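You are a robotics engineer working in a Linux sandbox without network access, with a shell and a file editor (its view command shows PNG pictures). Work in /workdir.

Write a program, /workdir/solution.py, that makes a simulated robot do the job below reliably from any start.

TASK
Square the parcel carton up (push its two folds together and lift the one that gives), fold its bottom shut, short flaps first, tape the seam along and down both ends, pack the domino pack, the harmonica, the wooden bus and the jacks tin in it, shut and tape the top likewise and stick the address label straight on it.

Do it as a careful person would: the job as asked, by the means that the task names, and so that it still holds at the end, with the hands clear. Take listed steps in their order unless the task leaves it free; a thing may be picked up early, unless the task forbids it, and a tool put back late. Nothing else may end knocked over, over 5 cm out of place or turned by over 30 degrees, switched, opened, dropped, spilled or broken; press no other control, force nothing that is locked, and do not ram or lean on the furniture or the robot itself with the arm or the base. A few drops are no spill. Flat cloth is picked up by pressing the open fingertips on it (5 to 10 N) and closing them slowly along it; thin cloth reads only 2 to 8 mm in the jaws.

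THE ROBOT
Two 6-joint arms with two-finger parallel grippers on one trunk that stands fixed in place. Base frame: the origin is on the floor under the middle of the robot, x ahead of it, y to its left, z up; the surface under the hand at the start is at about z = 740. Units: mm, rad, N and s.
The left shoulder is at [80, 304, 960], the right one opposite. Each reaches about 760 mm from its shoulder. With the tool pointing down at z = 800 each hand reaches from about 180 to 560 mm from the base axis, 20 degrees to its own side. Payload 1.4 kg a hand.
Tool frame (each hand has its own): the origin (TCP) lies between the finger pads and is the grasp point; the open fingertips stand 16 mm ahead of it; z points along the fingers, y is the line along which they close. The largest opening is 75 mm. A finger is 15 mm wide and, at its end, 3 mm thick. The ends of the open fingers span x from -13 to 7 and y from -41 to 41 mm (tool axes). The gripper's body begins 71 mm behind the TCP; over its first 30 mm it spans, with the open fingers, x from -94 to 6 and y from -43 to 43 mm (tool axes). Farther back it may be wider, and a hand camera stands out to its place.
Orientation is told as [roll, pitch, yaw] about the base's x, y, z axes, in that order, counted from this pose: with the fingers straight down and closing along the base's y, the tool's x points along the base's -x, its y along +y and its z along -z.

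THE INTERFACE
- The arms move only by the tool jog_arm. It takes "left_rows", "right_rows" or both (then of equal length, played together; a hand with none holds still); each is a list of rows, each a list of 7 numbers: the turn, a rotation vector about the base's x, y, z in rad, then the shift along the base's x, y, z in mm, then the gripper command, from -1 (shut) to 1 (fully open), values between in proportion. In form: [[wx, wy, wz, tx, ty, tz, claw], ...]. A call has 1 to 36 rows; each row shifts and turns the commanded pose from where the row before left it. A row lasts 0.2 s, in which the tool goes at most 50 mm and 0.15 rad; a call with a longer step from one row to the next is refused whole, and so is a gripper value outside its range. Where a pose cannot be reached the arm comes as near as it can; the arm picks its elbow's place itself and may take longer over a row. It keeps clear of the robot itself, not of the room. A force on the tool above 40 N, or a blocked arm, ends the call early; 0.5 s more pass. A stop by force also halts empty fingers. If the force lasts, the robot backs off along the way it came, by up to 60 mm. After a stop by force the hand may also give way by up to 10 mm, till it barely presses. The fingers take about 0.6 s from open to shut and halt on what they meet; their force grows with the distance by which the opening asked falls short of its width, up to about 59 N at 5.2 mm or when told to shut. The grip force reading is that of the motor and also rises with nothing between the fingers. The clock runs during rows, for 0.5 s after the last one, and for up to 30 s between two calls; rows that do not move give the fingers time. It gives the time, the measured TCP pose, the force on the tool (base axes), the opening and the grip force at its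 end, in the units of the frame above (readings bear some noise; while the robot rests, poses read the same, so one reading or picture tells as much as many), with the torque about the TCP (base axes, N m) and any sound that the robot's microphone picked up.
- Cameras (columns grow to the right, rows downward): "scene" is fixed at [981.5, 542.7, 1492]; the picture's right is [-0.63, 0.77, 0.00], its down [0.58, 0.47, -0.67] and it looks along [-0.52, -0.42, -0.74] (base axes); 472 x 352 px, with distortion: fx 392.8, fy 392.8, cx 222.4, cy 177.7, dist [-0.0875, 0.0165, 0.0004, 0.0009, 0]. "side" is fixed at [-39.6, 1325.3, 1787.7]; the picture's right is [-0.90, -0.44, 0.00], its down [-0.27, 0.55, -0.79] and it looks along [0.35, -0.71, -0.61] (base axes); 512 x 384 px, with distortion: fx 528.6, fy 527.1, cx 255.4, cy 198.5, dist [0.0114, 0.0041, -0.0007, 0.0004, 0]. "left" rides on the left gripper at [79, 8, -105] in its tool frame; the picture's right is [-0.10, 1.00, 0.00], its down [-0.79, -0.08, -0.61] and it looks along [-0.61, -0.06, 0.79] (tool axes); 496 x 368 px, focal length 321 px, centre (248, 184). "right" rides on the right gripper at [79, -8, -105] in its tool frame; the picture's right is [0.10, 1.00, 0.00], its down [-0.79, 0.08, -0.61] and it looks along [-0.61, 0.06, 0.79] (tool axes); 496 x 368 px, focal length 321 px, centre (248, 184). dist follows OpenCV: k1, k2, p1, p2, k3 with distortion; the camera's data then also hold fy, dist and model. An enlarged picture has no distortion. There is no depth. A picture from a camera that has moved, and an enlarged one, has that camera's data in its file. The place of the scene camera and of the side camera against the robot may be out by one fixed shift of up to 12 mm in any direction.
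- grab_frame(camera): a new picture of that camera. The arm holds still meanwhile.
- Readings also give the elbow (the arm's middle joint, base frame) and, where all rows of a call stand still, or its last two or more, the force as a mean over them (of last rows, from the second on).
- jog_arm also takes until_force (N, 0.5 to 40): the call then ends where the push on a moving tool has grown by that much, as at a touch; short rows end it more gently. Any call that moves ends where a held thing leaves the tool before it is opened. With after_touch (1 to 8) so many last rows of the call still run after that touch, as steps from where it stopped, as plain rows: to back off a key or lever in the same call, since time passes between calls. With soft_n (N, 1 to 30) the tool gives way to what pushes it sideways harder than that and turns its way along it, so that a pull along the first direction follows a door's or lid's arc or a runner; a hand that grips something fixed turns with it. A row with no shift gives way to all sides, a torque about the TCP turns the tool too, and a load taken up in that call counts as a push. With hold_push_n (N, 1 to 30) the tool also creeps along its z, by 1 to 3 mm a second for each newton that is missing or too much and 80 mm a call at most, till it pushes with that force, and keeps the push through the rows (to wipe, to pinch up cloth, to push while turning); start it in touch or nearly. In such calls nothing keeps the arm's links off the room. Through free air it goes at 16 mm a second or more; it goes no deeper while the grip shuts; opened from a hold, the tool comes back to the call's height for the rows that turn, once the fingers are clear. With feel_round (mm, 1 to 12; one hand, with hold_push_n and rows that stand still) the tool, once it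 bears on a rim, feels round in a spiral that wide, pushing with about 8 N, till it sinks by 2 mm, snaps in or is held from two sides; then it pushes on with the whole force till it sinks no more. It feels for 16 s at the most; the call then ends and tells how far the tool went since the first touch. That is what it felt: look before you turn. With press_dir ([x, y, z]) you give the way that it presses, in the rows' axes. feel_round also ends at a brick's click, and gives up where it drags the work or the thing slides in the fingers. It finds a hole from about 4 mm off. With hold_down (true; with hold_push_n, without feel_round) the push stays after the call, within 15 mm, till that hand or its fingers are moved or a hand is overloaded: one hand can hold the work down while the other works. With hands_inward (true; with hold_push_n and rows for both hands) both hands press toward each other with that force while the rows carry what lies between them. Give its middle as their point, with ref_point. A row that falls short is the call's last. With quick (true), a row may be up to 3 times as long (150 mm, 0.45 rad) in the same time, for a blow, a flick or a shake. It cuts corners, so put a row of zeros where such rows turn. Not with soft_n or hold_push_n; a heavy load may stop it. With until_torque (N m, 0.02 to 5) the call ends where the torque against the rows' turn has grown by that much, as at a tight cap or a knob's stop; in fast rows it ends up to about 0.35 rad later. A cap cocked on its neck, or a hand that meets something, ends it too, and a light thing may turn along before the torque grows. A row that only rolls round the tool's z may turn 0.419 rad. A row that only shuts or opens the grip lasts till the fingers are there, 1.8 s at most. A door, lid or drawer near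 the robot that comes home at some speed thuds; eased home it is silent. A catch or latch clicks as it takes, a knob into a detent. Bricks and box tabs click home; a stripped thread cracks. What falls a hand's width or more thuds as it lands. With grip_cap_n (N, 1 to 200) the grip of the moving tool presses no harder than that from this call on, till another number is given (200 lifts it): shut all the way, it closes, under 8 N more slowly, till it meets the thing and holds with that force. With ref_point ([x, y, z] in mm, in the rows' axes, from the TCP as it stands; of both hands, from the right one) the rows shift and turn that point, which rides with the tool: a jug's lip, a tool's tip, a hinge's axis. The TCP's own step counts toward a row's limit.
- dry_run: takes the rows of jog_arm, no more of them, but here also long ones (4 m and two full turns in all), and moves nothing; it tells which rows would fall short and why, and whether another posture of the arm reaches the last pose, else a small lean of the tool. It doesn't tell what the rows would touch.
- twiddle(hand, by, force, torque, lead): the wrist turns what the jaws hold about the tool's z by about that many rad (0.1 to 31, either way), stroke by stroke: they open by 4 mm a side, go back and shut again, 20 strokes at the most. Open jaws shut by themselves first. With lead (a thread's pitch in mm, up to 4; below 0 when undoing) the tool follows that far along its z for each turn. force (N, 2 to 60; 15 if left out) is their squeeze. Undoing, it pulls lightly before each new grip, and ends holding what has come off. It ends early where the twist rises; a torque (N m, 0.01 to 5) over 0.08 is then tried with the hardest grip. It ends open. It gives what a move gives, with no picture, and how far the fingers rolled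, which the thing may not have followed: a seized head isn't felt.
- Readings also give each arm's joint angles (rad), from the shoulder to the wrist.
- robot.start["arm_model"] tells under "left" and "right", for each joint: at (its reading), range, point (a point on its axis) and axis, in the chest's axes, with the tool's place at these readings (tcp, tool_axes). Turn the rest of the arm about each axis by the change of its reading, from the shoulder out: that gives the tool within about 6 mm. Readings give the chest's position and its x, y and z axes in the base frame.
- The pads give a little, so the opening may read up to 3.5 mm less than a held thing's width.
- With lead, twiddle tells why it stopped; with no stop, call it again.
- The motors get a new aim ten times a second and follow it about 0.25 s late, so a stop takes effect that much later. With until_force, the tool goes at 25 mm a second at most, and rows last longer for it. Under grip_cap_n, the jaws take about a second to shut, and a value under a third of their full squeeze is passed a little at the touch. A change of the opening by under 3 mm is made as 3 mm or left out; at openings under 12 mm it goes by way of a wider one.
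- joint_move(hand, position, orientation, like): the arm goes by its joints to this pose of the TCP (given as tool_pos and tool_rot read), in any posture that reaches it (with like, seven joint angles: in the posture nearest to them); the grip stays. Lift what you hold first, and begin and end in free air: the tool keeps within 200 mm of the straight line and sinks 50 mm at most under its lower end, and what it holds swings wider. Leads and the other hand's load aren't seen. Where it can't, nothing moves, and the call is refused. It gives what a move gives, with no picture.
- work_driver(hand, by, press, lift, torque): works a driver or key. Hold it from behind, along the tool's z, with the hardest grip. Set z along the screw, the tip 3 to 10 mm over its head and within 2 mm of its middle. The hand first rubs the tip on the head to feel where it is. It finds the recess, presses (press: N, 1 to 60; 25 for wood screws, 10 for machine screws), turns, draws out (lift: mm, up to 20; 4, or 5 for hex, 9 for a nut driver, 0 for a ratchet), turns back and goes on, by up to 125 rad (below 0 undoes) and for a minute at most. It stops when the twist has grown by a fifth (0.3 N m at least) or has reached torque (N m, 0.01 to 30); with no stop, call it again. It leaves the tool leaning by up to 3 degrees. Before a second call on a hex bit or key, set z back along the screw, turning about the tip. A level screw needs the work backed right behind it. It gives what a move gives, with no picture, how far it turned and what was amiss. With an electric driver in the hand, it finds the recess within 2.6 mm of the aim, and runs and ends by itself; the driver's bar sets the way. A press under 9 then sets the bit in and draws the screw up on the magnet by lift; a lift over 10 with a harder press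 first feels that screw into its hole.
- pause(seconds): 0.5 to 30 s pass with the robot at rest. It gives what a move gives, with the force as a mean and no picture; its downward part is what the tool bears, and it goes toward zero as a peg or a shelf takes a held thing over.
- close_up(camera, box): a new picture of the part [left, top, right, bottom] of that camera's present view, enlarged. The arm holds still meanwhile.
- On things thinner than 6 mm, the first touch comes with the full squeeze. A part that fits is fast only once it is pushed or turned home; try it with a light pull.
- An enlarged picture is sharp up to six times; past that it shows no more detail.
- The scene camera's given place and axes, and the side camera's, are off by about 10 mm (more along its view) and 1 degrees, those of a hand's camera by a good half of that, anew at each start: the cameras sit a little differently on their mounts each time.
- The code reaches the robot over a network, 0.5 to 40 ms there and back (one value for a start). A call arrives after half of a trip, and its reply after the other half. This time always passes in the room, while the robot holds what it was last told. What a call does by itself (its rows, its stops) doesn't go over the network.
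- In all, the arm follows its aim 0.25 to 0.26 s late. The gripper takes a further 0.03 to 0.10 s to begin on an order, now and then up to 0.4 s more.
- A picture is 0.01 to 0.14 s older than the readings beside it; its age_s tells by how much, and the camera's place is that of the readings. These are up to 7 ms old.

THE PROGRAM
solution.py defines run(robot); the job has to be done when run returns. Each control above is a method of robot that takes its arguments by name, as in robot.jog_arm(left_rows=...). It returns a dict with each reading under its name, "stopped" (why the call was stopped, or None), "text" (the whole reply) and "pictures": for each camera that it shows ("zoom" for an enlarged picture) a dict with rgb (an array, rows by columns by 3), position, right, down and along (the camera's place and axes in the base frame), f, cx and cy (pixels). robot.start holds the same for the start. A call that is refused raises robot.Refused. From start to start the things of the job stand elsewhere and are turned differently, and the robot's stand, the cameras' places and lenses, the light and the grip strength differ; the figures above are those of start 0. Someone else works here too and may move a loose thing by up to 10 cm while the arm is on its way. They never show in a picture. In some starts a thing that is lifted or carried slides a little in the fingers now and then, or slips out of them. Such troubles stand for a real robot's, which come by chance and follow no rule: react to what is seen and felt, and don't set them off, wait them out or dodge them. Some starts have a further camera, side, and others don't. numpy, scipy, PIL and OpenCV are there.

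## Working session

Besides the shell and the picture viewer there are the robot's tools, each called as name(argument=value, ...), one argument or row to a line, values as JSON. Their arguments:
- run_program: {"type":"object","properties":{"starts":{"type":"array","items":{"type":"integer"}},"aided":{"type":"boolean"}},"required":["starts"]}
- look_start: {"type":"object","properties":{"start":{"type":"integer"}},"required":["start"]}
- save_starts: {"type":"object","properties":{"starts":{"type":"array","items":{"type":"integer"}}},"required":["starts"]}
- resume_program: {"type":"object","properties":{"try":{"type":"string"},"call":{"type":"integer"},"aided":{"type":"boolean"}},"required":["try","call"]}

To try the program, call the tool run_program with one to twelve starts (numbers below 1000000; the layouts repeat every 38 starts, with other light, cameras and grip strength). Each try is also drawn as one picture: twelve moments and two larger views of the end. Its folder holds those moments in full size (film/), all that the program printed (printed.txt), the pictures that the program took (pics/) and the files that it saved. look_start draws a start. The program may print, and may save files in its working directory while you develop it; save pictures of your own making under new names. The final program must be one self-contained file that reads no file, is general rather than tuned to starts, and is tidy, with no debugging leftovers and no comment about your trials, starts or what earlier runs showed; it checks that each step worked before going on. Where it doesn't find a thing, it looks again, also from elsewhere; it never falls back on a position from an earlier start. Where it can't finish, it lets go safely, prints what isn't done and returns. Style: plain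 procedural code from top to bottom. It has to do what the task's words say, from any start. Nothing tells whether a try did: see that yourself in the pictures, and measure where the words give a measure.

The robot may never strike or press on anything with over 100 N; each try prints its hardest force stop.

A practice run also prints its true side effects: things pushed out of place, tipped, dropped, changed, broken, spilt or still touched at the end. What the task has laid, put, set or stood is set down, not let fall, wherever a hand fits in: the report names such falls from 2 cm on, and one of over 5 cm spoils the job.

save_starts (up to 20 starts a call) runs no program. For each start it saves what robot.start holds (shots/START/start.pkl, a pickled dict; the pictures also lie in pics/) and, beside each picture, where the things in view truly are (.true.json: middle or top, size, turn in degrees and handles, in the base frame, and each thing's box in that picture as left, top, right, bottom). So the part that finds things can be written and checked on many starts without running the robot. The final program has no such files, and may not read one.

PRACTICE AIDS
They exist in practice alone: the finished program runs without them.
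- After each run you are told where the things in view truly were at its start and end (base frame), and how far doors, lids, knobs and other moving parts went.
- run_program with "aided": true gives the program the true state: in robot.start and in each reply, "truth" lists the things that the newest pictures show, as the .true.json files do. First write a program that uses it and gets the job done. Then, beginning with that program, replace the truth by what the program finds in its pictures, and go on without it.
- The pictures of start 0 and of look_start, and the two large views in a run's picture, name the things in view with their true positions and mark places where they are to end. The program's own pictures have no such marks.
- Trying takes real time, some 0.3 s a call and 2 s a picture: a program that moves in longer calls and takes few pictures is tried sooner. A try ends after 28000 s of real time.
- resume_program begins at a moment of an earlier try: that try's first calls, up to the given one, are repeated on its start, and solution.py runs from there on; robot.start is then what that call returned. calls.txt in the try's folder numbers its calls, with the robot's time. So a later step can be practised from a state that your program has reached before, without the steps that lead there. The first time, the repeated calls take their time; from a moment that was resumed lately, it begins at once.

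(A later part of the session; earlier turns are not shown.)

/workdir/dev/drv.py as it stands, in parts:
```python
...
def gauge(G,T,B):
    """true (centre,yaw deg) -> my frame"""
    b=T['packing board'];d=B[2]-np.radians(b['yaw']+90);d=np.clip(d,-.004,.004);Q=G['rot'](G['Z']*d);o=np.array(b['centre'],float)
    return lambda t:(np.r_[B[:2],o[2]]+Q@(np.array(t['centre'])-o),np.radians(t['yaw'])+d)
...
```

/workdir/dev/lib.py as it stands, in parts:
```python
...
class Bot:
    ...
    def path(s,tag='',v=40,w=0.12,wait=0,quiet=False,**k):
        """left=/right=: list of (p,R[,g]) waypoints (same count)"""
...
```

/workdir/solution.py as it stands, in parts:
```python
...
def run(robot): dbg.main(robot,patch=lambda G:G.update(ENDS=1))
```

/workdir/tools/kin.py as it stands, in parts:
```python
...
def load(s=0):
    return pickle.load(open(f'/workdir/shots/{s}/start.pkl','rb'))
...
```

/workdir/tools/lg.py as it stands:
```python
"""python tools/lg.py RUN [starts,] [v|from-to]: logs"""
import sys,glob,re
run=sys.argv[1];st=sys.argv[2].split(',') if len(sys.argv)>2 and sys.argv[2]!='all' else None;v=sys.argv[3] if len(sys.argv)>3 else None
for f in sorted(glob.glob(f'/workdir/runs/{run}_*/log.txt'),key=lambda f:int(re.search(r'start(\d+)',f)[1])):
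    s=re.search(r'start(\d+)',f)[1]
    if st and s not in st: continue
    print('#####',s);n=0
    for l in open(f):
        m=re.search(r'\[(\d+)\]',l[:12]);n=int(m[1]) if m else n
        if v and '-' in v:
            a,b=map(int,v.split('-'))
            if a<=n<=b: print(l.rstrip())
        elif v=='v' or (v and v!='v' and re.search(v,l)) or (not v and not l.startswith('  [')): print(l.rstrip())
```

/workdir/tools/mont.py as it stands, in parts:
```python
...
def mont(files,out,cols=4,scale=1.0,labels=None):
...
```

```bash
cd /workdir; python3 tools/lg.py 097 90 148-183 | cut -c1-250; python3 tools/lg.py 097 100 128-180 | grep -v "^  \[1[2-4]" | cut -c1-200; python3 tools/lg.py 097 101 | cut -c1-130 | head -16
```

```text
##### 90
[148] carton q0.82 on flaps [407.2 -54.1] 20.6 sh 90.0 fl [90. 90. 60. 53.] | err [ 3.  -0.3  0.2] -0.1 wz -1.00 TRUE sh 87.4 fl [93, 92, 52, 52]
=== [148] tape the bottom  t=408 real=486 cpu=32
  [149] r r [ 343. -383. 1044.] F[-2.  0. -3.] w75.0
  [150] l l [ 345.  -63. 1011.] F[ 1. -0.  1.] w75.0
  [151] l l [ 342.  -80. 1008.] F[-0.  2.  0.] w75.0
  [152] l l [351. -89. 932.] F[-1. -0.  6.] w75.0
  [153] l l [346. -80. 916.] F[ 0. -2. 19.] w75.0
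  [154] r r [ 299. -264.  943.] F[-0. -0.  1.] w75.0
[155] gun q0.82 [ 328.2 -252.6    0. ]
  [156] r r [ 281. -269.  822.] F[0. 0. 0.] w54.9
  [157] r r [ 282. -271.  807.] F[ 1. -1.  1.] w54.9
[158] gun q0.79 at [ 334.9 -254.9] 0.3 err [10.6 -1.5] -0.6 tilt 0
  [159] r r [ 275. -270.  760.] F[-2. -0.  4.] w54.9
  [160] r r [ 279. -271.  759.] F[-1.  0.  5.] w21.8
  [161] r r [ 276. -272.  787.] F[ 2. -1. -5.] w21.8
  [162] r r [ 310. -272.  775.] F[-2. -1. -3.] w21.8
  [163] r r [ 318. -271.  774.] F[-2. -1. -4.] w21.8
  [164] r r [ 316. -271.  758.] F[-1. -2. 11.] w21.8
  [165] r r [ 315. -272.  758.] F[ 0.  0. -1.] w29.4 stopped in row 1 (right hand): the force on the tool passed its limit at 40 N (the readings are from after the stop); the commanded pose is now the measured one
!! [165] Could not tape the bottom: stopped in row 1 (right hand): the force on the tool passed its limit at 40 N (the readings are from after the stop); the commanded pose is now the measured one tape:116 tape_seam:185 fetch_gun:125 shift_gun:120 pu
  [166] l l [357. -92. 929.] F[ 0. -2.  5.] w75.0
  [167] l l [ 362. -115. 1056.] F[ 1. -2. -1.] w75.0
  [168] r r [ 315. -271.  758.] F[-2. -0.  0.] w21.8
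  [169] r r [ 305. -272.  865.] F[ 1.  1. -6.] w21.8
  [170] l l [ 365.  372. 1050.] F[3. 1. 1.] w75.0
  [171] l l [ 341.  394. 1051.] F[2. 0. 1.] w75.0
  [172] r r [ 332. -272.  817.] F[-1.  0. -3.] w21.8
  [173] r r [ 322. -271.  808.] F[ 2. -1. -5.] w21.8
  [174] r r [ 318. -271.  775.] F[-2. -0. -3.] w21.8
  [175] r r [ 318. -271.  775.] F[-1. -0. -3.] w21.8
  [176] r r [ 316. -271.  757.] F[1. 0. 8.] w21.8
  [177] r r [ 318. -271.  756.] F[-0.  1.  2.] w54.9
  [178] r r [ 326. -270.  833.] F[ 0.  0. -1.] w54.9
  [179] r r [ 351. -382. 1044.] F[ 1.  1. -2.] w54.9
  [180] lr l [ 331.  100. 1144.] F[ 0. -0.  0.] w75.0 r [ 303. -255. 1115.] F[0. 1. 1.] w74.8
[182] carton q0.80 on flaps [417.5 -64. ] 22.9 sh 86.3 fl [93. 89. 62. 58.] | err [3.8 0.6 0.2] -0.3 wz -1.00 TRUE sh 87.4 fl [93, 92, 53, 53]
!! [182] Could not tape the bottom: the ends of the seam are out of reach tape:115 require:24
  [183] l l [ 331.  100. 1144.] F[0. 0. 0.] w75.0
##### 100
[138] carton q0.76 on flaps [ 424.4 -102.1] 9.9 sh 90.0 fl [90. 90. 54. -1.] | err [ 0.9 -2.9  0.1] -0.6 wz -1.00 TRUE sh 87.4 fl [93, 93, 52, 0]
[150] carton q0.79 on flaps [ 425.1 -108. ] 10.1 sh 90.0 fl [90. 90. 52. 82.] | err [ 1.1 -0.4  0.2] -0.5 wz -1.00 TRUE sh 87.4 fl [93, 93, 52, 52]
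=== [150] tape the bottom  t=420 real=476 cpu=33
  [151] r r [ 345. -387. 1056.] F[-1.  0.  0.] w74.9
  [152] l l [ 357. -117. 1008.] F[-2.  3. -2.] w74.9
  [153] l l [ 355. -121. 1007.] F[-1.  1. -0.] w74.9
  [154] l l [ 365. -132.  932.] F[-1. -1.  6.] w74.9
  [155] l l [ 359. -123.  913.] F[ 0. -2. 19.] w74.9
  [156] r r [ 395. -389.  923.] F[0. 0. 1.] w74.9
[157] gun q0.87 at [ 442.1 -366.3] 1.5 err [1.9 0.9] -0.6 tilt 0
  [158] r r [ 406. -383.  824.] F[ 1. -2. -1.] w55.1
  [159] r r [ 406. -383.  825.] F[ 0. -1. -2.] w55.1
  [160] r r [ 408. -386.  812.] F[ 1. -0.  1.] w55.1
[161] gun q0.44 at [ 444.7 -366.3] 1.8 err [4.5 0.8] -0.3 tilt 0
  [162] r r [ 406. -387.  762.] F[0. 0. 1.] w55.1
  [163] r r [ 407. -386.  762.] F[0. 0. 0.] w22.0
  [164] r r [ 395. -384.  833.] F[ 1. -2. -6.] w22.0
  [165] r r [ 515. -188. 1063.] F[-3.  1. -7.] w21.7
  [166] r r [ 485.  -87. 1107.] F[ 6. -1. -2.] w21.7
[167] held gun q0.90 [-2.6 -0.4  6.7] err centre [8.3 5.2 1.1] handle [9.4 6.8 2.2] tilt -0.7
  [168] r r [ 521.  -75. 1062.] F[ 0.  0. -3.] w21.7
[169] held gun q0.90 [-2.6 -0.2  1.9] err centre [ 7.1 10.   0.1] handle [9.8 5.9 1.5] tilt 2.3
  [170] r r [ 520.  -75. 1061.] F[ 4.  1. -2.] w21.7
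  [171] r r [ 520.  -75. 1056.] F[ 2.  0. -2.] w21.7
  [172] r r [ 512.  -77. 1055.] F[12.  1. -2.] w22.0
[172] roller q0.00 along -126.2 side -1.0 up -40.8 psi 0.38 roll -0.01 yaw 0.01
  [173] r r [ 502.  -81. 1093.] F[ 3. -1. -4.] w22.0
[173] roller q0.00 along -126.0 side 3.5 up 0.2 psi 0.44 roll 0.01 yaw 0.01
  [174] r r [ 424.  -95. 1086.] F[1. 0. 5.] w22.0
[174] roller q0.00 along -82.2 side 2.8 up 6.9 psi 0.65 roll 0.01 yaw -0.01
!! [174] Could not tape the bottom: the tape has not taken hold tape:116 tape_seam:195 require:24
  [175] l l [ 358. -123.  913.] F[-1. -2. 19.] w74.9
  [176] l l [ 352. -112.  946.] F[-1.  1. -1.] w74.9  left hand out of reach, approached as far as the arm can: row 5 (row 5: the arm would meet the other arm; short by 21.0 mm and 0.052 rad)
  [177] l l [ 351. -112.  947.] F[-0. -0. -1.] w74.9  left hand out of reach, approached as far as the arm can: row 1 (row 1: the arm would meet the other arm; short by 14.0 mm and 0.0 rad)
!! [177] Could not free the left hand: a pose is out of reach <lambda>:225 draw_back:194 move:380 play:362 play:364 require:24
  [178] r r [ 423.  -96. 1087.] F[ 1. -1.  6.] w22.0
  [179] r r [ 413. -128. 1177.] F[-2.  1. -6.] w22.0
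  [180] l l [ 360.  378. 1004.] F[ 1.  0. -0.] w74.9
##### 101
=== [0] look the table over  t=0 real=0 cpu=0
[32] survey q0.49 board [453.6  -6.    0. ] flat [454.7  -8.2   0. ]
=== [32] clear the board  t=61 real=54 cpu=6
[34] harmonica q0.84 at [312.6 255.8] 154.1 err [ 2.1 -4.7] 1.8 tilt 0
[34] domino pack q0.70 at [368.  399.6] 64.2 err [ 0.  -0.1] 0.9 tilt 0
[34] jacks tin q0.74 at [440.8 249.1] 94.3 err [ 1.3 -0.9] 82.1 tilt 0
[36] wooden bus q0.33 at [ 542.8 -446.7] 134.5 err [ 1.5 -3.1] 1.3 tilt 0
[38] wooden bus q0.42 at [ 543.9 -444.5] 134.6 err [ 2.6 -0.9] 1.3 tilt 0
[40] wooden bus q0.42 at [ 543.5 -445.4] 133.1 err [ 2.2 -1.8] -0.2 tilt 0
[42] wooden bus q0.42 at [ 543.5 -445.4] 133.1 err [ 2.2 -1.8] -0.2 tilt 0
[44] wooden bus q0.42 at [ 543.5 -445.4] 133.1 err [ 2.2 -1.8] -0.2 tilt 0
[46] wooden bus q0.42 at [ 543.5 -445.4] 133.1 err [ 2.2 -1.8] -0.2 tilt 0
!! [46] Could not clear the board: the wooden bus cannot be found clear_board:45 find_items:33
[56] carton q0.96 lying [456.  -4.] 90.0 sh 3.4 fl [-1.  3. -2. -7.] | err [ 2.6  2.7 -1.2] -0.0 wz -0.00 TRUE sh 2.0 fl [0, -99, 
[58] harmonica q0.30 at [378.7 395.5] 58.7 err [ 68.2 135. ] 86.5 tilt 0
```

```bash
cd /workdir; for s in 93 94 95 76 79 99 102 103 104; do echo "== $s"; grep -h "roller q" runs/097_start$s/log.txt | sed -E 's/\[([0-9]+)\] roller q0.00 along (\S+) side (\S+) up (\S+) psi (\S+).*/\2 \3 \4/' | awk '{printf "(%.0f %.0f %.0f) ",$1,$2,$3}'; echo; done; grep -c "other arm" runs/097*/log.txt
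```

```text
== 93
(-121 -4 -40) (-122 -2 2) (-84 -1 8) (93 -1 9) (140 -5 -24) (126 0 -43) (126 -2 -41) (139 -5 50) (-120 -1 -40) (-119 2 3) (-78 1 8) (95 1 12) (132 0 -16) (124 4 -39) (126 2 -38) (138 3 52) 
== 94
(-123 -2 -40) (-122 -1 2) (-82 1 7) (95 -1 9) (135 -0 -21) (123 4 -41) (124 1 -41) (141 1 48) (-122 -0 -38) (-122 1 3) (-79 1 9) (95 -1 12) (137 -4 -16) (125 0 -39) (124 1 -38) (143 1 50) 
== 95
(-122 -3 -42) (-122 2 -0) (-78 -1 6) (98 1 5) (136 2 -24) (124 7 -44) (126 4 -44) (139 2 48) (-121 -4 -42) (-122 -0 2) (-79 -2 6) (97 -3 8) (136 -2 -22) (124 5 -43) (124 4 -42) (144 1 44) 
== 76
(-123 -3 -38) (-122 -0 7) (-86 -0 15) (94 -3 14) (139 -6 -20) (126 0 -39) (126 -1 -38) (140 -4 52) (-122 -2 -41) (-123 -0 2) (-86 -1 12) (91 -6 15) (136 -6 -20) (126 0 -41) (126 -2 -40) (141 -4 50) 
== 79
(-121 -4 -38) (-122 -1 5) (-79 -3 10) (97 -6 10) (145 -5 -28) (124 1 -41) (124 1 -40) (143 -3 47) (-122 -1 -38) (-123 1 4) (-82 2 10) (93 -0 12) (134 0 -19) (121 8 -41) (123 5 -39) (140 4 47) 
== 99
(-124 -3 -41) (-122 0 2) (-80 0 7) (97 -1 7) (138 -3 -23) (124 3 -41) (124 1 -40) (142 -3 50) (-121 -2 -42) (-121 1 2) (-79 -1 6) (95 -0 9) (137 -0 -23) (124 5 -42) (124 5 -42) (143 3 46) 
== 102
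(-122 -2 -40) (-121 -0 4) (-80 -2 10) (97 -3 8) (138 -6 -21) (124 -0 -41) (125 -1 -39) (139 -6 51) (-122 -2 -39) (-121 -0 4) (-77 1 8) (98 -1 10) (138 -1 -18) (123 5 -37) (124 4 -36) (142 0 51) 
== 103
(-124 -1 -40) (-123 -0 2) (-80 -2 8) (97 -1 9) (137 -4 -21) (122 2 -40) (124 -1 -39) (142 -2 48) (-122 -1 -42) (-123 2 1) (-80 1 8) (94 -1 10) (136 1 -22) (122 9 -42) (123 5 -40) (143 4 45) 
== 104
(-119 -1 -39) (-120 1 4) (-79 -0 9) (97 -1 9) (135 -4 -17) (125 -0 -38) (125 -1 -37) (137 -3 56) (-120 -1 -41) (-119 2 3) (-77 3 8) (95 1 11) (136 -1 -17) (125 5 -41) (125 4 -39) (142 2 49) 
runs/097_start100/log.txt:2
runs/097_start101/log.txt:0
runs/097_start102/log.txt:0
runs/097_start103/log.txt:0
runs/097_start104/log.txt:0
runs/097_start76/log.txt:0
runs/097_start79/log.txt:0
runs/097_start90/log.txt:0
runs/097_start93/log.txt:0
runs/097_start94/log.txt:0
runs/097_start95/log.txt:0
runs/097_start99/log.txt:0
```

```bash
cd /workdir; cat > /tmp/hg2.py <<'E'
import sys,glob,pickle,re,os;sys.path.insert(0,'/workdir/dev')
from dbg import *
G=load();rows=[];vec=G['vec']
for f in sorted(glob.glob('/workdir/runs/09[2-7]*/rep/*held_gun.pkl')):
    n=int(os.path.basename(f)[:3]);run=f.split('/')[3]
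    if glob.glob(f'/workdir/runs/{run}/rep/{n-2:03d}_held_gun.pkl'): continue
    R=pickle.load(open(f,'rb'));S=R['state'];m,Q=S['in hand']
    if not R['views'] or 'red tape gun' not in R['T']: continue
    g=gauge(G,R['all'],S['board']);P=lambda c:g(dict(centre=c,yaw=0))[0];t=R['T']['red tape gun']
    p,Rt=R['views'][0]['tool'];c=P(t['centre']);h=P(t['handles'][0]);zz=(Rt@Q)[:,2]
    ec=(c-(p+Rt@m))@zz;eh=(h-(p+Rt@(m+Q@vec(-93.5,-17.3,0))))@zz
    tilt=t['tilt']-np.degrees(np.arccos((Rt@Q)[2,2]))
    rows.append((round(float(R['found'][2]),1),run[:3]+'_'+run[9:],n,round(float(ec),1),round(float(eh),1),round(float(tilt),1),round(float(ec+(ec-eh)*1.5),1)))
rows.sort();A=np.array([[r[0],*r[3:]] for r in rows]);print(len(A),'off z, centre, handle, tilt, roller');print(np.percentile(A,[0,5,25,50,75,95,100],axis=0).round(1))
for r in rows:
    if r[0]>3.4 or r[0]<-1.5 or abs(r[-1])>6: print(r)
E
timeout 400 python3 /tmp/hg2.py
```

```text
110 off z, centre, handle, tilt, roller
[[ -3.6 -14.2  -4.2  -1.  -29.3]
 [ -1.6  -3.8  -2.7  -0.6  -8.6]
 [  0.   -1.3  -0.5  -0.3  -2.3]
 [  1.4  -0.3   0.3   0.1  -1. ]
 [  3.2   0.7   1.6   0.5   0.1]
 [  6.4   4.    5.3   2.9   3.3]
 [  7.7   6.4   7.    4.4   5.4]]
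(-3.6, '094_90', 161, 0.4, -0.4, -0.5, 1.7)
(-2.6, '093_71', 355, 1.6, 1.8, 0.4, 1.3)
(-2.4, '093_71', 406, 1.7, 1.9, 0.4, 1.4)
(-1.9, '094_81', 369, -0.8, -0.5, 0.4, -1.2)
(-1.6, '094_80', 143, -2.4, -2.1, 0.1, -3.0)
(-1.6, '094_81', 154, -2.7, -3.0, 0.1, -2.3)
(0.3, '092_45', 139, -14.2, -4.2, 4.4, -29.3)
(3.5, '096_96', 148, -1.1, -0.2, -0.0, -2.4)
(3.5, '096_98', 326, 0.4, 0.9, 0.1, -0.3)
(3.6, '093_50', 375, 0.5, 0.2, -0.2, 0.8)
(3.6, '094_77', 389, -0.2, 0.2, -0.4, -0.8)
(3.9, '093_67', 148, 2.6, 2.1, 0.4, 3.4)
(4.1, '093_40', 451, 1.4, 2.3, 0.5, 0.1)
(4.1, '096_98', 136, 1.2, 2.3, 0.2, -0.5)
(4.2, '093_40', 399, 2.1, 2.7, -0.3, 1.2)
(4.3, '097_104', 138, -0.7, -0.5, -0.0, -1.0)
(4.4, '093_40', 190, 0.9, 1.7, 0.7, -0.4)
(4.7, '096_94', 340, -3.5, 1.6, 2.8, -11.2)
(4.7, '097_79', 408, 1.3, 5.5, 2.6, -5.0)
(5.3, '093_50', 152, 2.9, 3.5, -0.1, 2.0)
(5.3, '096_79', 154, 1.7, 5.5, 3.2, -3.9)
(5.5, '094_86', 399, -0.4, 0.5, -0.7, -1.8)
(5.5, '097_104', 331, -0.4, 0.7, 0.5, -2.1)
(6.1, '096_90', 445, -0.9, -1.2, 0.1, -0.5)
(6.7, '096_97', 150, -3.8, 1.8, 3.0, -12.1)
(6.7, '097_100', 167, 3.8, 5.1, 0.7, 1.8)
(6.8, '096_90', 229, -1.4, -0.6, -0.1, -2.7)
(7.1, '094_87', 352, -4.5, 1.6, 3.1, -13.6)
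(7.6, '093_46', 156, -3.8, 3.3, 3.6, -14.5)
(7.7, '096_76', 158, -5.6, 0.3, 3.3, -14.3)
```

```bash
cd /workdir; ls runs/097_start{93,94,102,103,104}/z_*; python3 - <<'E'
import sys,glob;sys.path.insert(0,'/workdir/tools');import cv2;from mont import mont
fs=[f for s in(93,94,102,103) for f in sorted(glob.glob(f'/workdir/runs/097_start{s}/z_*.png'))][:12]
mont([cv2.resize(cv2.imread(f),(330,248),interpolation=cv2.INTER_AREA) for f in fs],'/workdir/v/a.png',3,1,[f[23:] for f in fs])
E
```

```text
runs/097_start102/z_scene_170.png
runs/097_start102/z_scene_371.png
runs/097_start102/z_side_170.png
runs/097_start102/z_side_371.png
runs/097_start103/z_scene_168.png
runs/097_start103/z_scene_420.png
runs/097_start103/z_side_168.png
runs/097_start103/z_side_420.png
runs/097_start104/z_scene_168.png
runs/097_start104/z_scene_361.png
runs/097_start104/z_side_168.png
runs/097_start104/z_side_361.png
runs/097_start93/z_scene_175.png
runs/097_start93/z_scene_379.png
runs/097_start93/z_side_175.png
runs/097_start93/z_side_379.png
runs/097_start94/z_scene_178.png
runs/097_start94/z_scene_393.png
runs/097_start94/z_side_178.png
runs/097_start94/z_side_393.png
```

View /workdir/v/a.png

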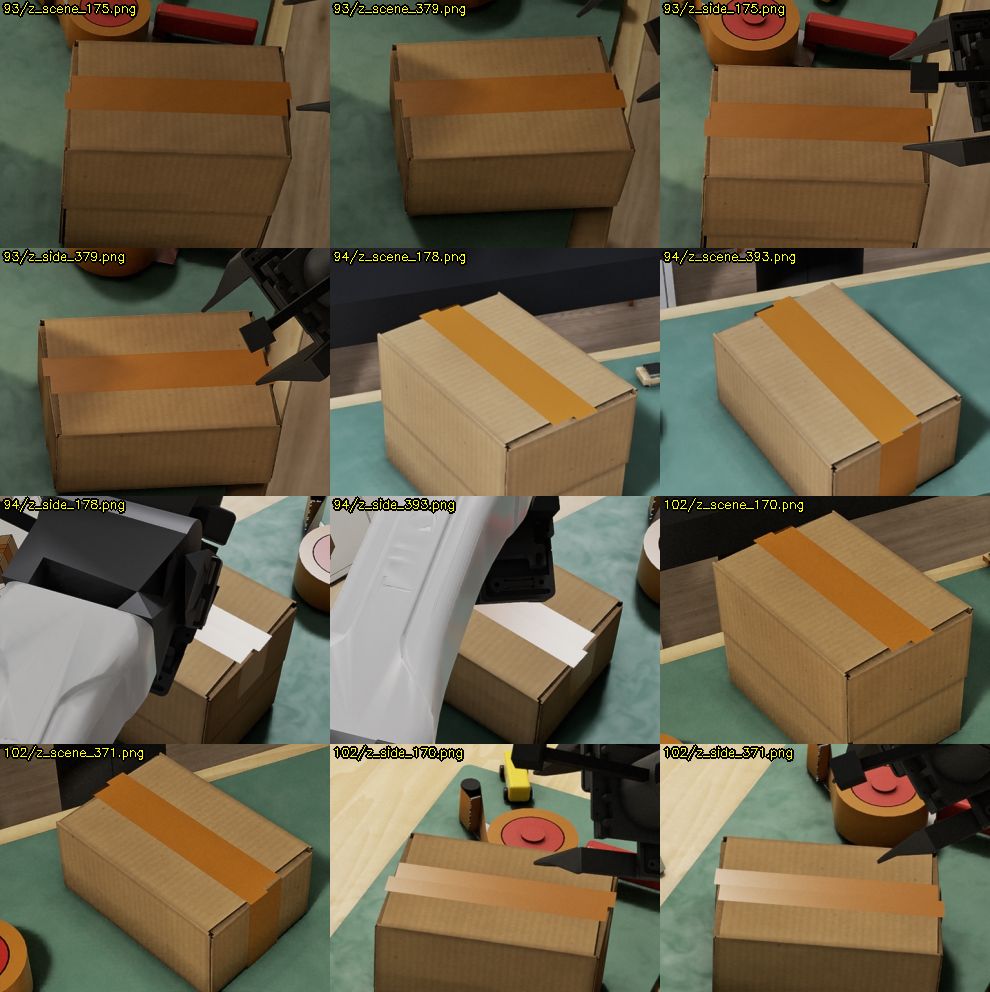

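```bash
cd /workdir; ls; wc src/*; cat src/p6_tape.py
```

```text
built.py
dev
old
pics
runs
shots
solution.py
src
start0
tools
v
   494   2900  20477 src/p1_core.py
   176   1178   9083 src/p2_camera.py
   114    839   6335 src/p3_calib.py
   187   1323   9873 src/p4_things.py
   396   2701  19981 src/p5_carton.py
   225   1401  10751 src/p6_tape.py
   177   1124   8761 src/p7_pack.py
   145    823   6641 src/p8_label.py
   237   1003   9249 src/p9_run.py
  2151  13292 101151 total


# ---------------------------------------------------------------- taping

GUN_GRASP = vec(-48, -17.5, -4)         # the tool's place in the gun's frame
GRASP_TO_BUTT = 105
FINGER_EDGE = vec(6, 0, 16)
ROLLER_AT_WALL = HALF_LONG + CARD / 2 + ROLLER_RADIUS
FAR_SLANT, NEAR_SLANT, TAPE_END = 0.38, 0.88, -40
LEAST_TILT = 0.33                       # of the fingers against the gun, for taping


def gun_grasp(gun, tilt):
    return vec(*gun[:2], BOARD_TOP + GUN_HALF_WIDTH) + rot(Z * gun[2]) @ GUN_GRASP, pointing(gun[2], tilt)


def gun_in_hand(tilt, too_high=0.0):
    """The gun's pose in the frame of the tool that took it."""
    return pointing(0, tilt).T @ -(GUN_GRASP + Z * too_high), pointing(0, tilt).T


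def gun_tilt(gun):
    """How far the trunk allows the fingers to be tilted that take the lying gun by its handle."""
    for tilt in np.arange(0.8, -0.5, -0.05):
        q = motor_joints("right", gun_grasp(gun, tilt))[0]
        if own_room("right", q, arm_balls("right", q, hand_balls("right", 55))) > 6:
            break
    return tilt


def handy_place(gun):
    """Where the gun has to lie for the tilt that taping needs: where it is, or else a little farther from the trunk."""
    if gun_tilt(gun) > LEAST_TILT:
        return gun
    return next((gun + X * ahead for ahead in range(0, 150, 3) if gun_tilt(gun + X * ahead) > LEAST_TILT + 0.1), gun)


def note_gun(figures):
    state["gun"], state["solids"]["gun"] = figures, lying_gun(*figures)


def find_gun():
    """Measure the tape gun where it lies."""
    views = []
    for toward, distance in ((0, 330), (0.8, 400), (-0.8, 400)):
        views += look({"right": vec(*state["gun"][:2], BOARD_TOP)}, distance, toward, 1.3)
        found, quality = see_gun(views)
        report("gun", views, found, quality)
        if quality > 0.6:
            note_gun(found)
            return found
    raise RuntimeError("the tape gun is not to be seen")


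def gun_still_there():
    view = snapshot("right")
    found, quality = fit_shape([view], [signal(view, ["red", "orange"], ["board"])], lambda f: lying_gun(*f, nose=False),
                               state["gun"], vec(15, 15, 0.06))
    report("gun", [view], found, quality)
    along, across = np.abs((found - state["gun"]) @ rot(Z * found[2]))[:2]
    return quality > 0.25 and along < 30 and across < 12


def take_gun(back=0):
    """Take the gun so that it can also be laid down so far back toward the trunk; returns the fingers' tilt."""
    for _ in range(4):
        gun = find_gun()
        tilt = gun_tilt(gun - X * back)
        grasp = gun_grasp(gun, tilt)
        travel({"right": raised(grasp, 65)}, opening=55)
        move({"right": [raised(grasp, 48)]}, 20)
        if gun_still_there() and not move({"right": [grasp]}, 20, until_force=16):
            grip(["right"], 0, 5, grip_cap_n=200)
            too_high = tool_pose("right")[0][2] - grasp[0][2]
            if 17 < jaw_width("right") < 27 and too_high < 10:
                pick_up("right", "gun", grasp)
                state["in hand"] = gun_in_hand(tilt, too_high)
                state.setdefault("gun home", gun)
                move({"right": [raised(grasp, 80 if tilt > LEAST_TILT else 30)]}, 20)
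                return tilt
            grip(["right"], 55)
        move({"right": [raised(grasp, 80)]})
    raise RuntimeError("the tape gun cannot be taken")


def follow_gun():
    """Note how the gun has slid or turned between the fingers; the hand's own camera shows the handle's butt."""
    view = snapshot("right")
    (p, R), (middle, turned) = view["tool"], state["in hand"]
    off, quality = fit_shape([view], [signal(view, ["red", "deep red", "orange"], ["board", "wood", "white", "card"])],
                             lambda f: gun_solid(p + R @ (middle + turned @ (f + 6 * X)), R @ turned, nose=False),
                             np.zeros(3), vec(4, 1, 6))
    report("held gun", [view], off, quality)
    require(quality > 0.35 and off[0] < 16 and -8 < off[2] < 16, "the tape gun no longer lies well in the fingers")
    turn = rot(turned @ Y * np.interp(off[2], (-8, -2, 3.5, 6, 16), (-9, 0, 0, 5, 15)) / GRASP_TO_BUTT)
    state["in hand"] = turn @ (middle + turned @ X * off[0] * (off[0] > 4)), turn @ turned


def put_gun_back():
    x, y, yaw = state["gun home"]
    middle, turned = state["in hand"]
    R = rot(Z * yaw) @ turned.T
    pose = vec(x, y, BOARD_TOP + GUN_HALF_WIDTH) - R @ middle, R
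    if norm(tool_pose("right")[0] - pose[0]) > 90:
        travel({"right": (pose[0] + vec(15, 0, 55), R)}, speed=30)
        move({"right": [(pose[0] + vec(5, 0, 50), R)]}, 20)
        resync("right")
    settle({"right": raised(pose, 15)}, 12)
    move({"right": [(pose[0] - vec(4, 0, 4), R)]}, 5, wait=1)
    grip(["right"], 55)
    let_go("right")
    note_gun(state.pop("gun home"))
    move({"right": [raised(pose, 75)]})


def shift_gun(ahead):
    """Lay the held gun down so much farther from the trunk than it lay."""
    state["gun home"] = state["gun home"] + X * ahead
    state["gun shift"] += ahead
    put_gun_back()


def fetch_gun():
    if take_gun() < LEAST_TILT:
        shift_gun((handy_place(state["gun home"]) - state["gun home"])[0])
        require(take_gun() > LEAST_TILT, "the tape gun lies too near the trunk")


def restore_gun():
    if state["gun shift"] > 20:
        take_gun(state["gun shift"])
        shift_gun(-state["gun shift"])


def roller_pose(top, near, in_hand, ahead, height, slant):
    """The pose that has the gun's roller so far toward the seam's near end, and the roller's place in the tool's frame."""
    handle, across, at = near * np.sin(slant) + Z * np.cos(slant), cross(Z, near), in_hand[0] + in_hand[1] @ ROLLER
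    return placing(top + near * ahead + Z * height, axes(-handle, cross(handle, across), across) @ in_hand[1].T, at), at


def room_to_tape(place, in_hand, doubt=0):
    """Above zero where the right arm gets to both ends of the seam, also if the carton is off this place by the doubt."""
    if doubt:
        return min(room_to_tape(place + s * doubt * off, in_hand) for off in np.diag((1, 1, 0.006)) for s in (1, -1))
    top, rooms = vec(*place[:2], carton_frame(*state["carton"])[0][2] + (LONG_WALL + CARD) / 2), []
    for step in ((-ROLLER_AT_WALL - 12, TAPE_END, FAR_SLANT), (ROLLER_AT_WALL, 8, NEAR_SLANT), (ROLLER_AT_WALL, TAPE_END, NEAR_SLANT)):
        q, margin = motor_joints("right", roller_pose(top, -heading(place[2]), in_hand, *step)[0])
        rooms.append(100 * margin)
    return min(*rooms, own_room("right", q, arm_balls("right", q, hand_balls("right", 22))) + 10)


def taping_place(in_hand):
    x, y, _ = state["board"]
    places = [vec(max(400, x - 120) + ahead, max(-100, y - 125) + aside, yaw)
              for ahead in range(0, 61, 10) for aside in (0, 15, 30) for yaw in np.arange(0.05, 0.42, 0.05)]
    places.sort(key=lambda place: -room_to_tape(place, in_hand))
    return max(places[:60], key=lambda place: room_to_tape(place, in_hand, 12))


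def tape_seam():
    """Hold the long flaps down, and lay one strip up the far end, along the seam and down the near end; True if it held."""
    middle, along = carton_frame(*state["carton"])[:2]
    near, top = -along * np.sign(along[0]), middle + Z * (LONG_WALL + CARD) / 2
    across, wall = cross(Z, near), ROLLER_AT_WALL

    def holding(ahead, aside, inward, height=0, force=0):
        R = pointing(azimuth(-near) - inward, 0.75)
        return pushing("left", placing(top + near * ahead + across * aside + Z * height, R, FINGER_EDGE), -force * Z, FINGER_EDGE)

    def rolling(ahead, height, slant, forward=0, down=0):
        pose, at = roller_pose(top, near, state["in hand"], ahead, height, slant)
        return pushing("right", pose, near * forward - Z * down, at)

    def roll(*steps, speed=6):
        move({"right": [rolling(*step) for step in steps]}, speed, 0.06, wait=1, slack=0.4)
        report("roller", [], (top, near), 0)
        p, R = tool_pose("right")
        return (p + R @ (state["in hand"][0] + state["in hand"][1] @ ROLLER) - top)[2]

    park("right")
    travel({"left": holding(72, 0, 0.6, 85)}, opening=FULL_OPENING)
    move({"left": [holding(72, 0, 0.6)]}, 15)
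    move({"left": [holding(72, 0, 0.6, force=16)]}, 5, wait=2)
    expect_carton(long=SQUARE)
    fetch_gun()
    travel({"right": rolling(-wall - 12, 35, 0.6)}, speed=30)
    follow_gun()
    move({"right": [rolling(-wall - 12, 0, 0.5), rolling(-wall - 12, TAPE_END, FAR_SLANT)]}, 20)
    follow_gun()
    settle({"right": rolling(-wall - 9, TAPE_END, FAR_SLANT)})
    state["heard"] = ""
    roll((-wall, TAPE_END, FAR_SLANT, 6), speed=4)
    roll((-wall, -25, 0.4, 5), (-wall, -8, 0.42, 2), (-wall, 6, 0.45, 1.5))
    roll((3 - wall, 17, 0.52, 0.5), (13 - wall, 19, 0.58), (22 - wall, ROLLER_RADIUS, 0.6, 0, 5), (-80, ROLLER_RADIUS, 0.65, 0, 7))
    require("rip" in state["heard"], "the tape has not taken hold")
    move({"left": [holding(72, 0, 0.6, 4), holding(78, -5, 0.6, 13), holding(86, -22, 0.65, 20)]}, 10)
    move({"left": [holding(70, -56, 0.9, 22), holding(30, -62, 1.2, 20), holding(-20, -58, 1.4, 16), holding(-20, -58, 1.4)]},
         20, opening=0)
    move({"left": [holding(-20, -58, 1.4, force=16)]}, 5, wait=1)
    height = roll((-30, ROLLER_RADIUS, 0.65, 0, 7), (50, ROLLER_RADIUS, 0.7, 0, 7), (94, ROLLER_RADIUS, NEAR_SLANT, 0, 5))
    top = top + Z * np.clip(height - 10, 0, 6)
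    for beyond in (0, 7):       # the soft wrist lets the roller lag, so it is led well past the edge before it sinks
        if roll((wall - 13 + beyond, ROLLER_RADIUS + beyond, NEAR_SLANT, 1.5, 3), (wall + 2 + beyond, 7, NEAR_SLANT, 2),
                (wall + 1 + beyond, -12, NEAR_SLANT, 0.5, 1)) < 2:
            break
    height = roll((wall, -26, NEAR_SLANT, -3, 1), (wall, TAPE_END, NEAR_SLANT, -4, 1))
    in_one_piece = height < TAPE_END / 2 and "snap" not in state["heard"]
    for slant in (0.62, 0.52, 0.42):
        if "snap" not in state["heard"]:
            roll((wall, TAPE_END, slant, -4, 1))
    roll((wall, TAPE_END, 0.7), (wall + 25, -35, 0.8), (wall + 15, 50, 0.8), speed=10)
    move({"left": [raised(tool_pose("left"), 10), raised(tool_pose("left"), 50)]}, 20)
    doubt_carton()
    park("left")
    put_gun_back()
    return in_one_piece


def seam_taped():
    """Whether the latest views show tape, or its gleam, on every stretch of the seam."""
    top, Q = carton_frame(*state["carton"])[0] + Z * (LONG_WALL + CARD) / 2, rot(Z * carton_place()[2])
    shares = [max(likeness([view], [signal(view, ["tape", "white"], ["card"])], [(top + Q @ X * along, Q, vec(25, 10, 0.1))])
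                  for view in state["views"]) for along in (-75, -25, 25, 75)]
    report("seam", [], shares, min(shares))
    return min(shares) > 0.1
```

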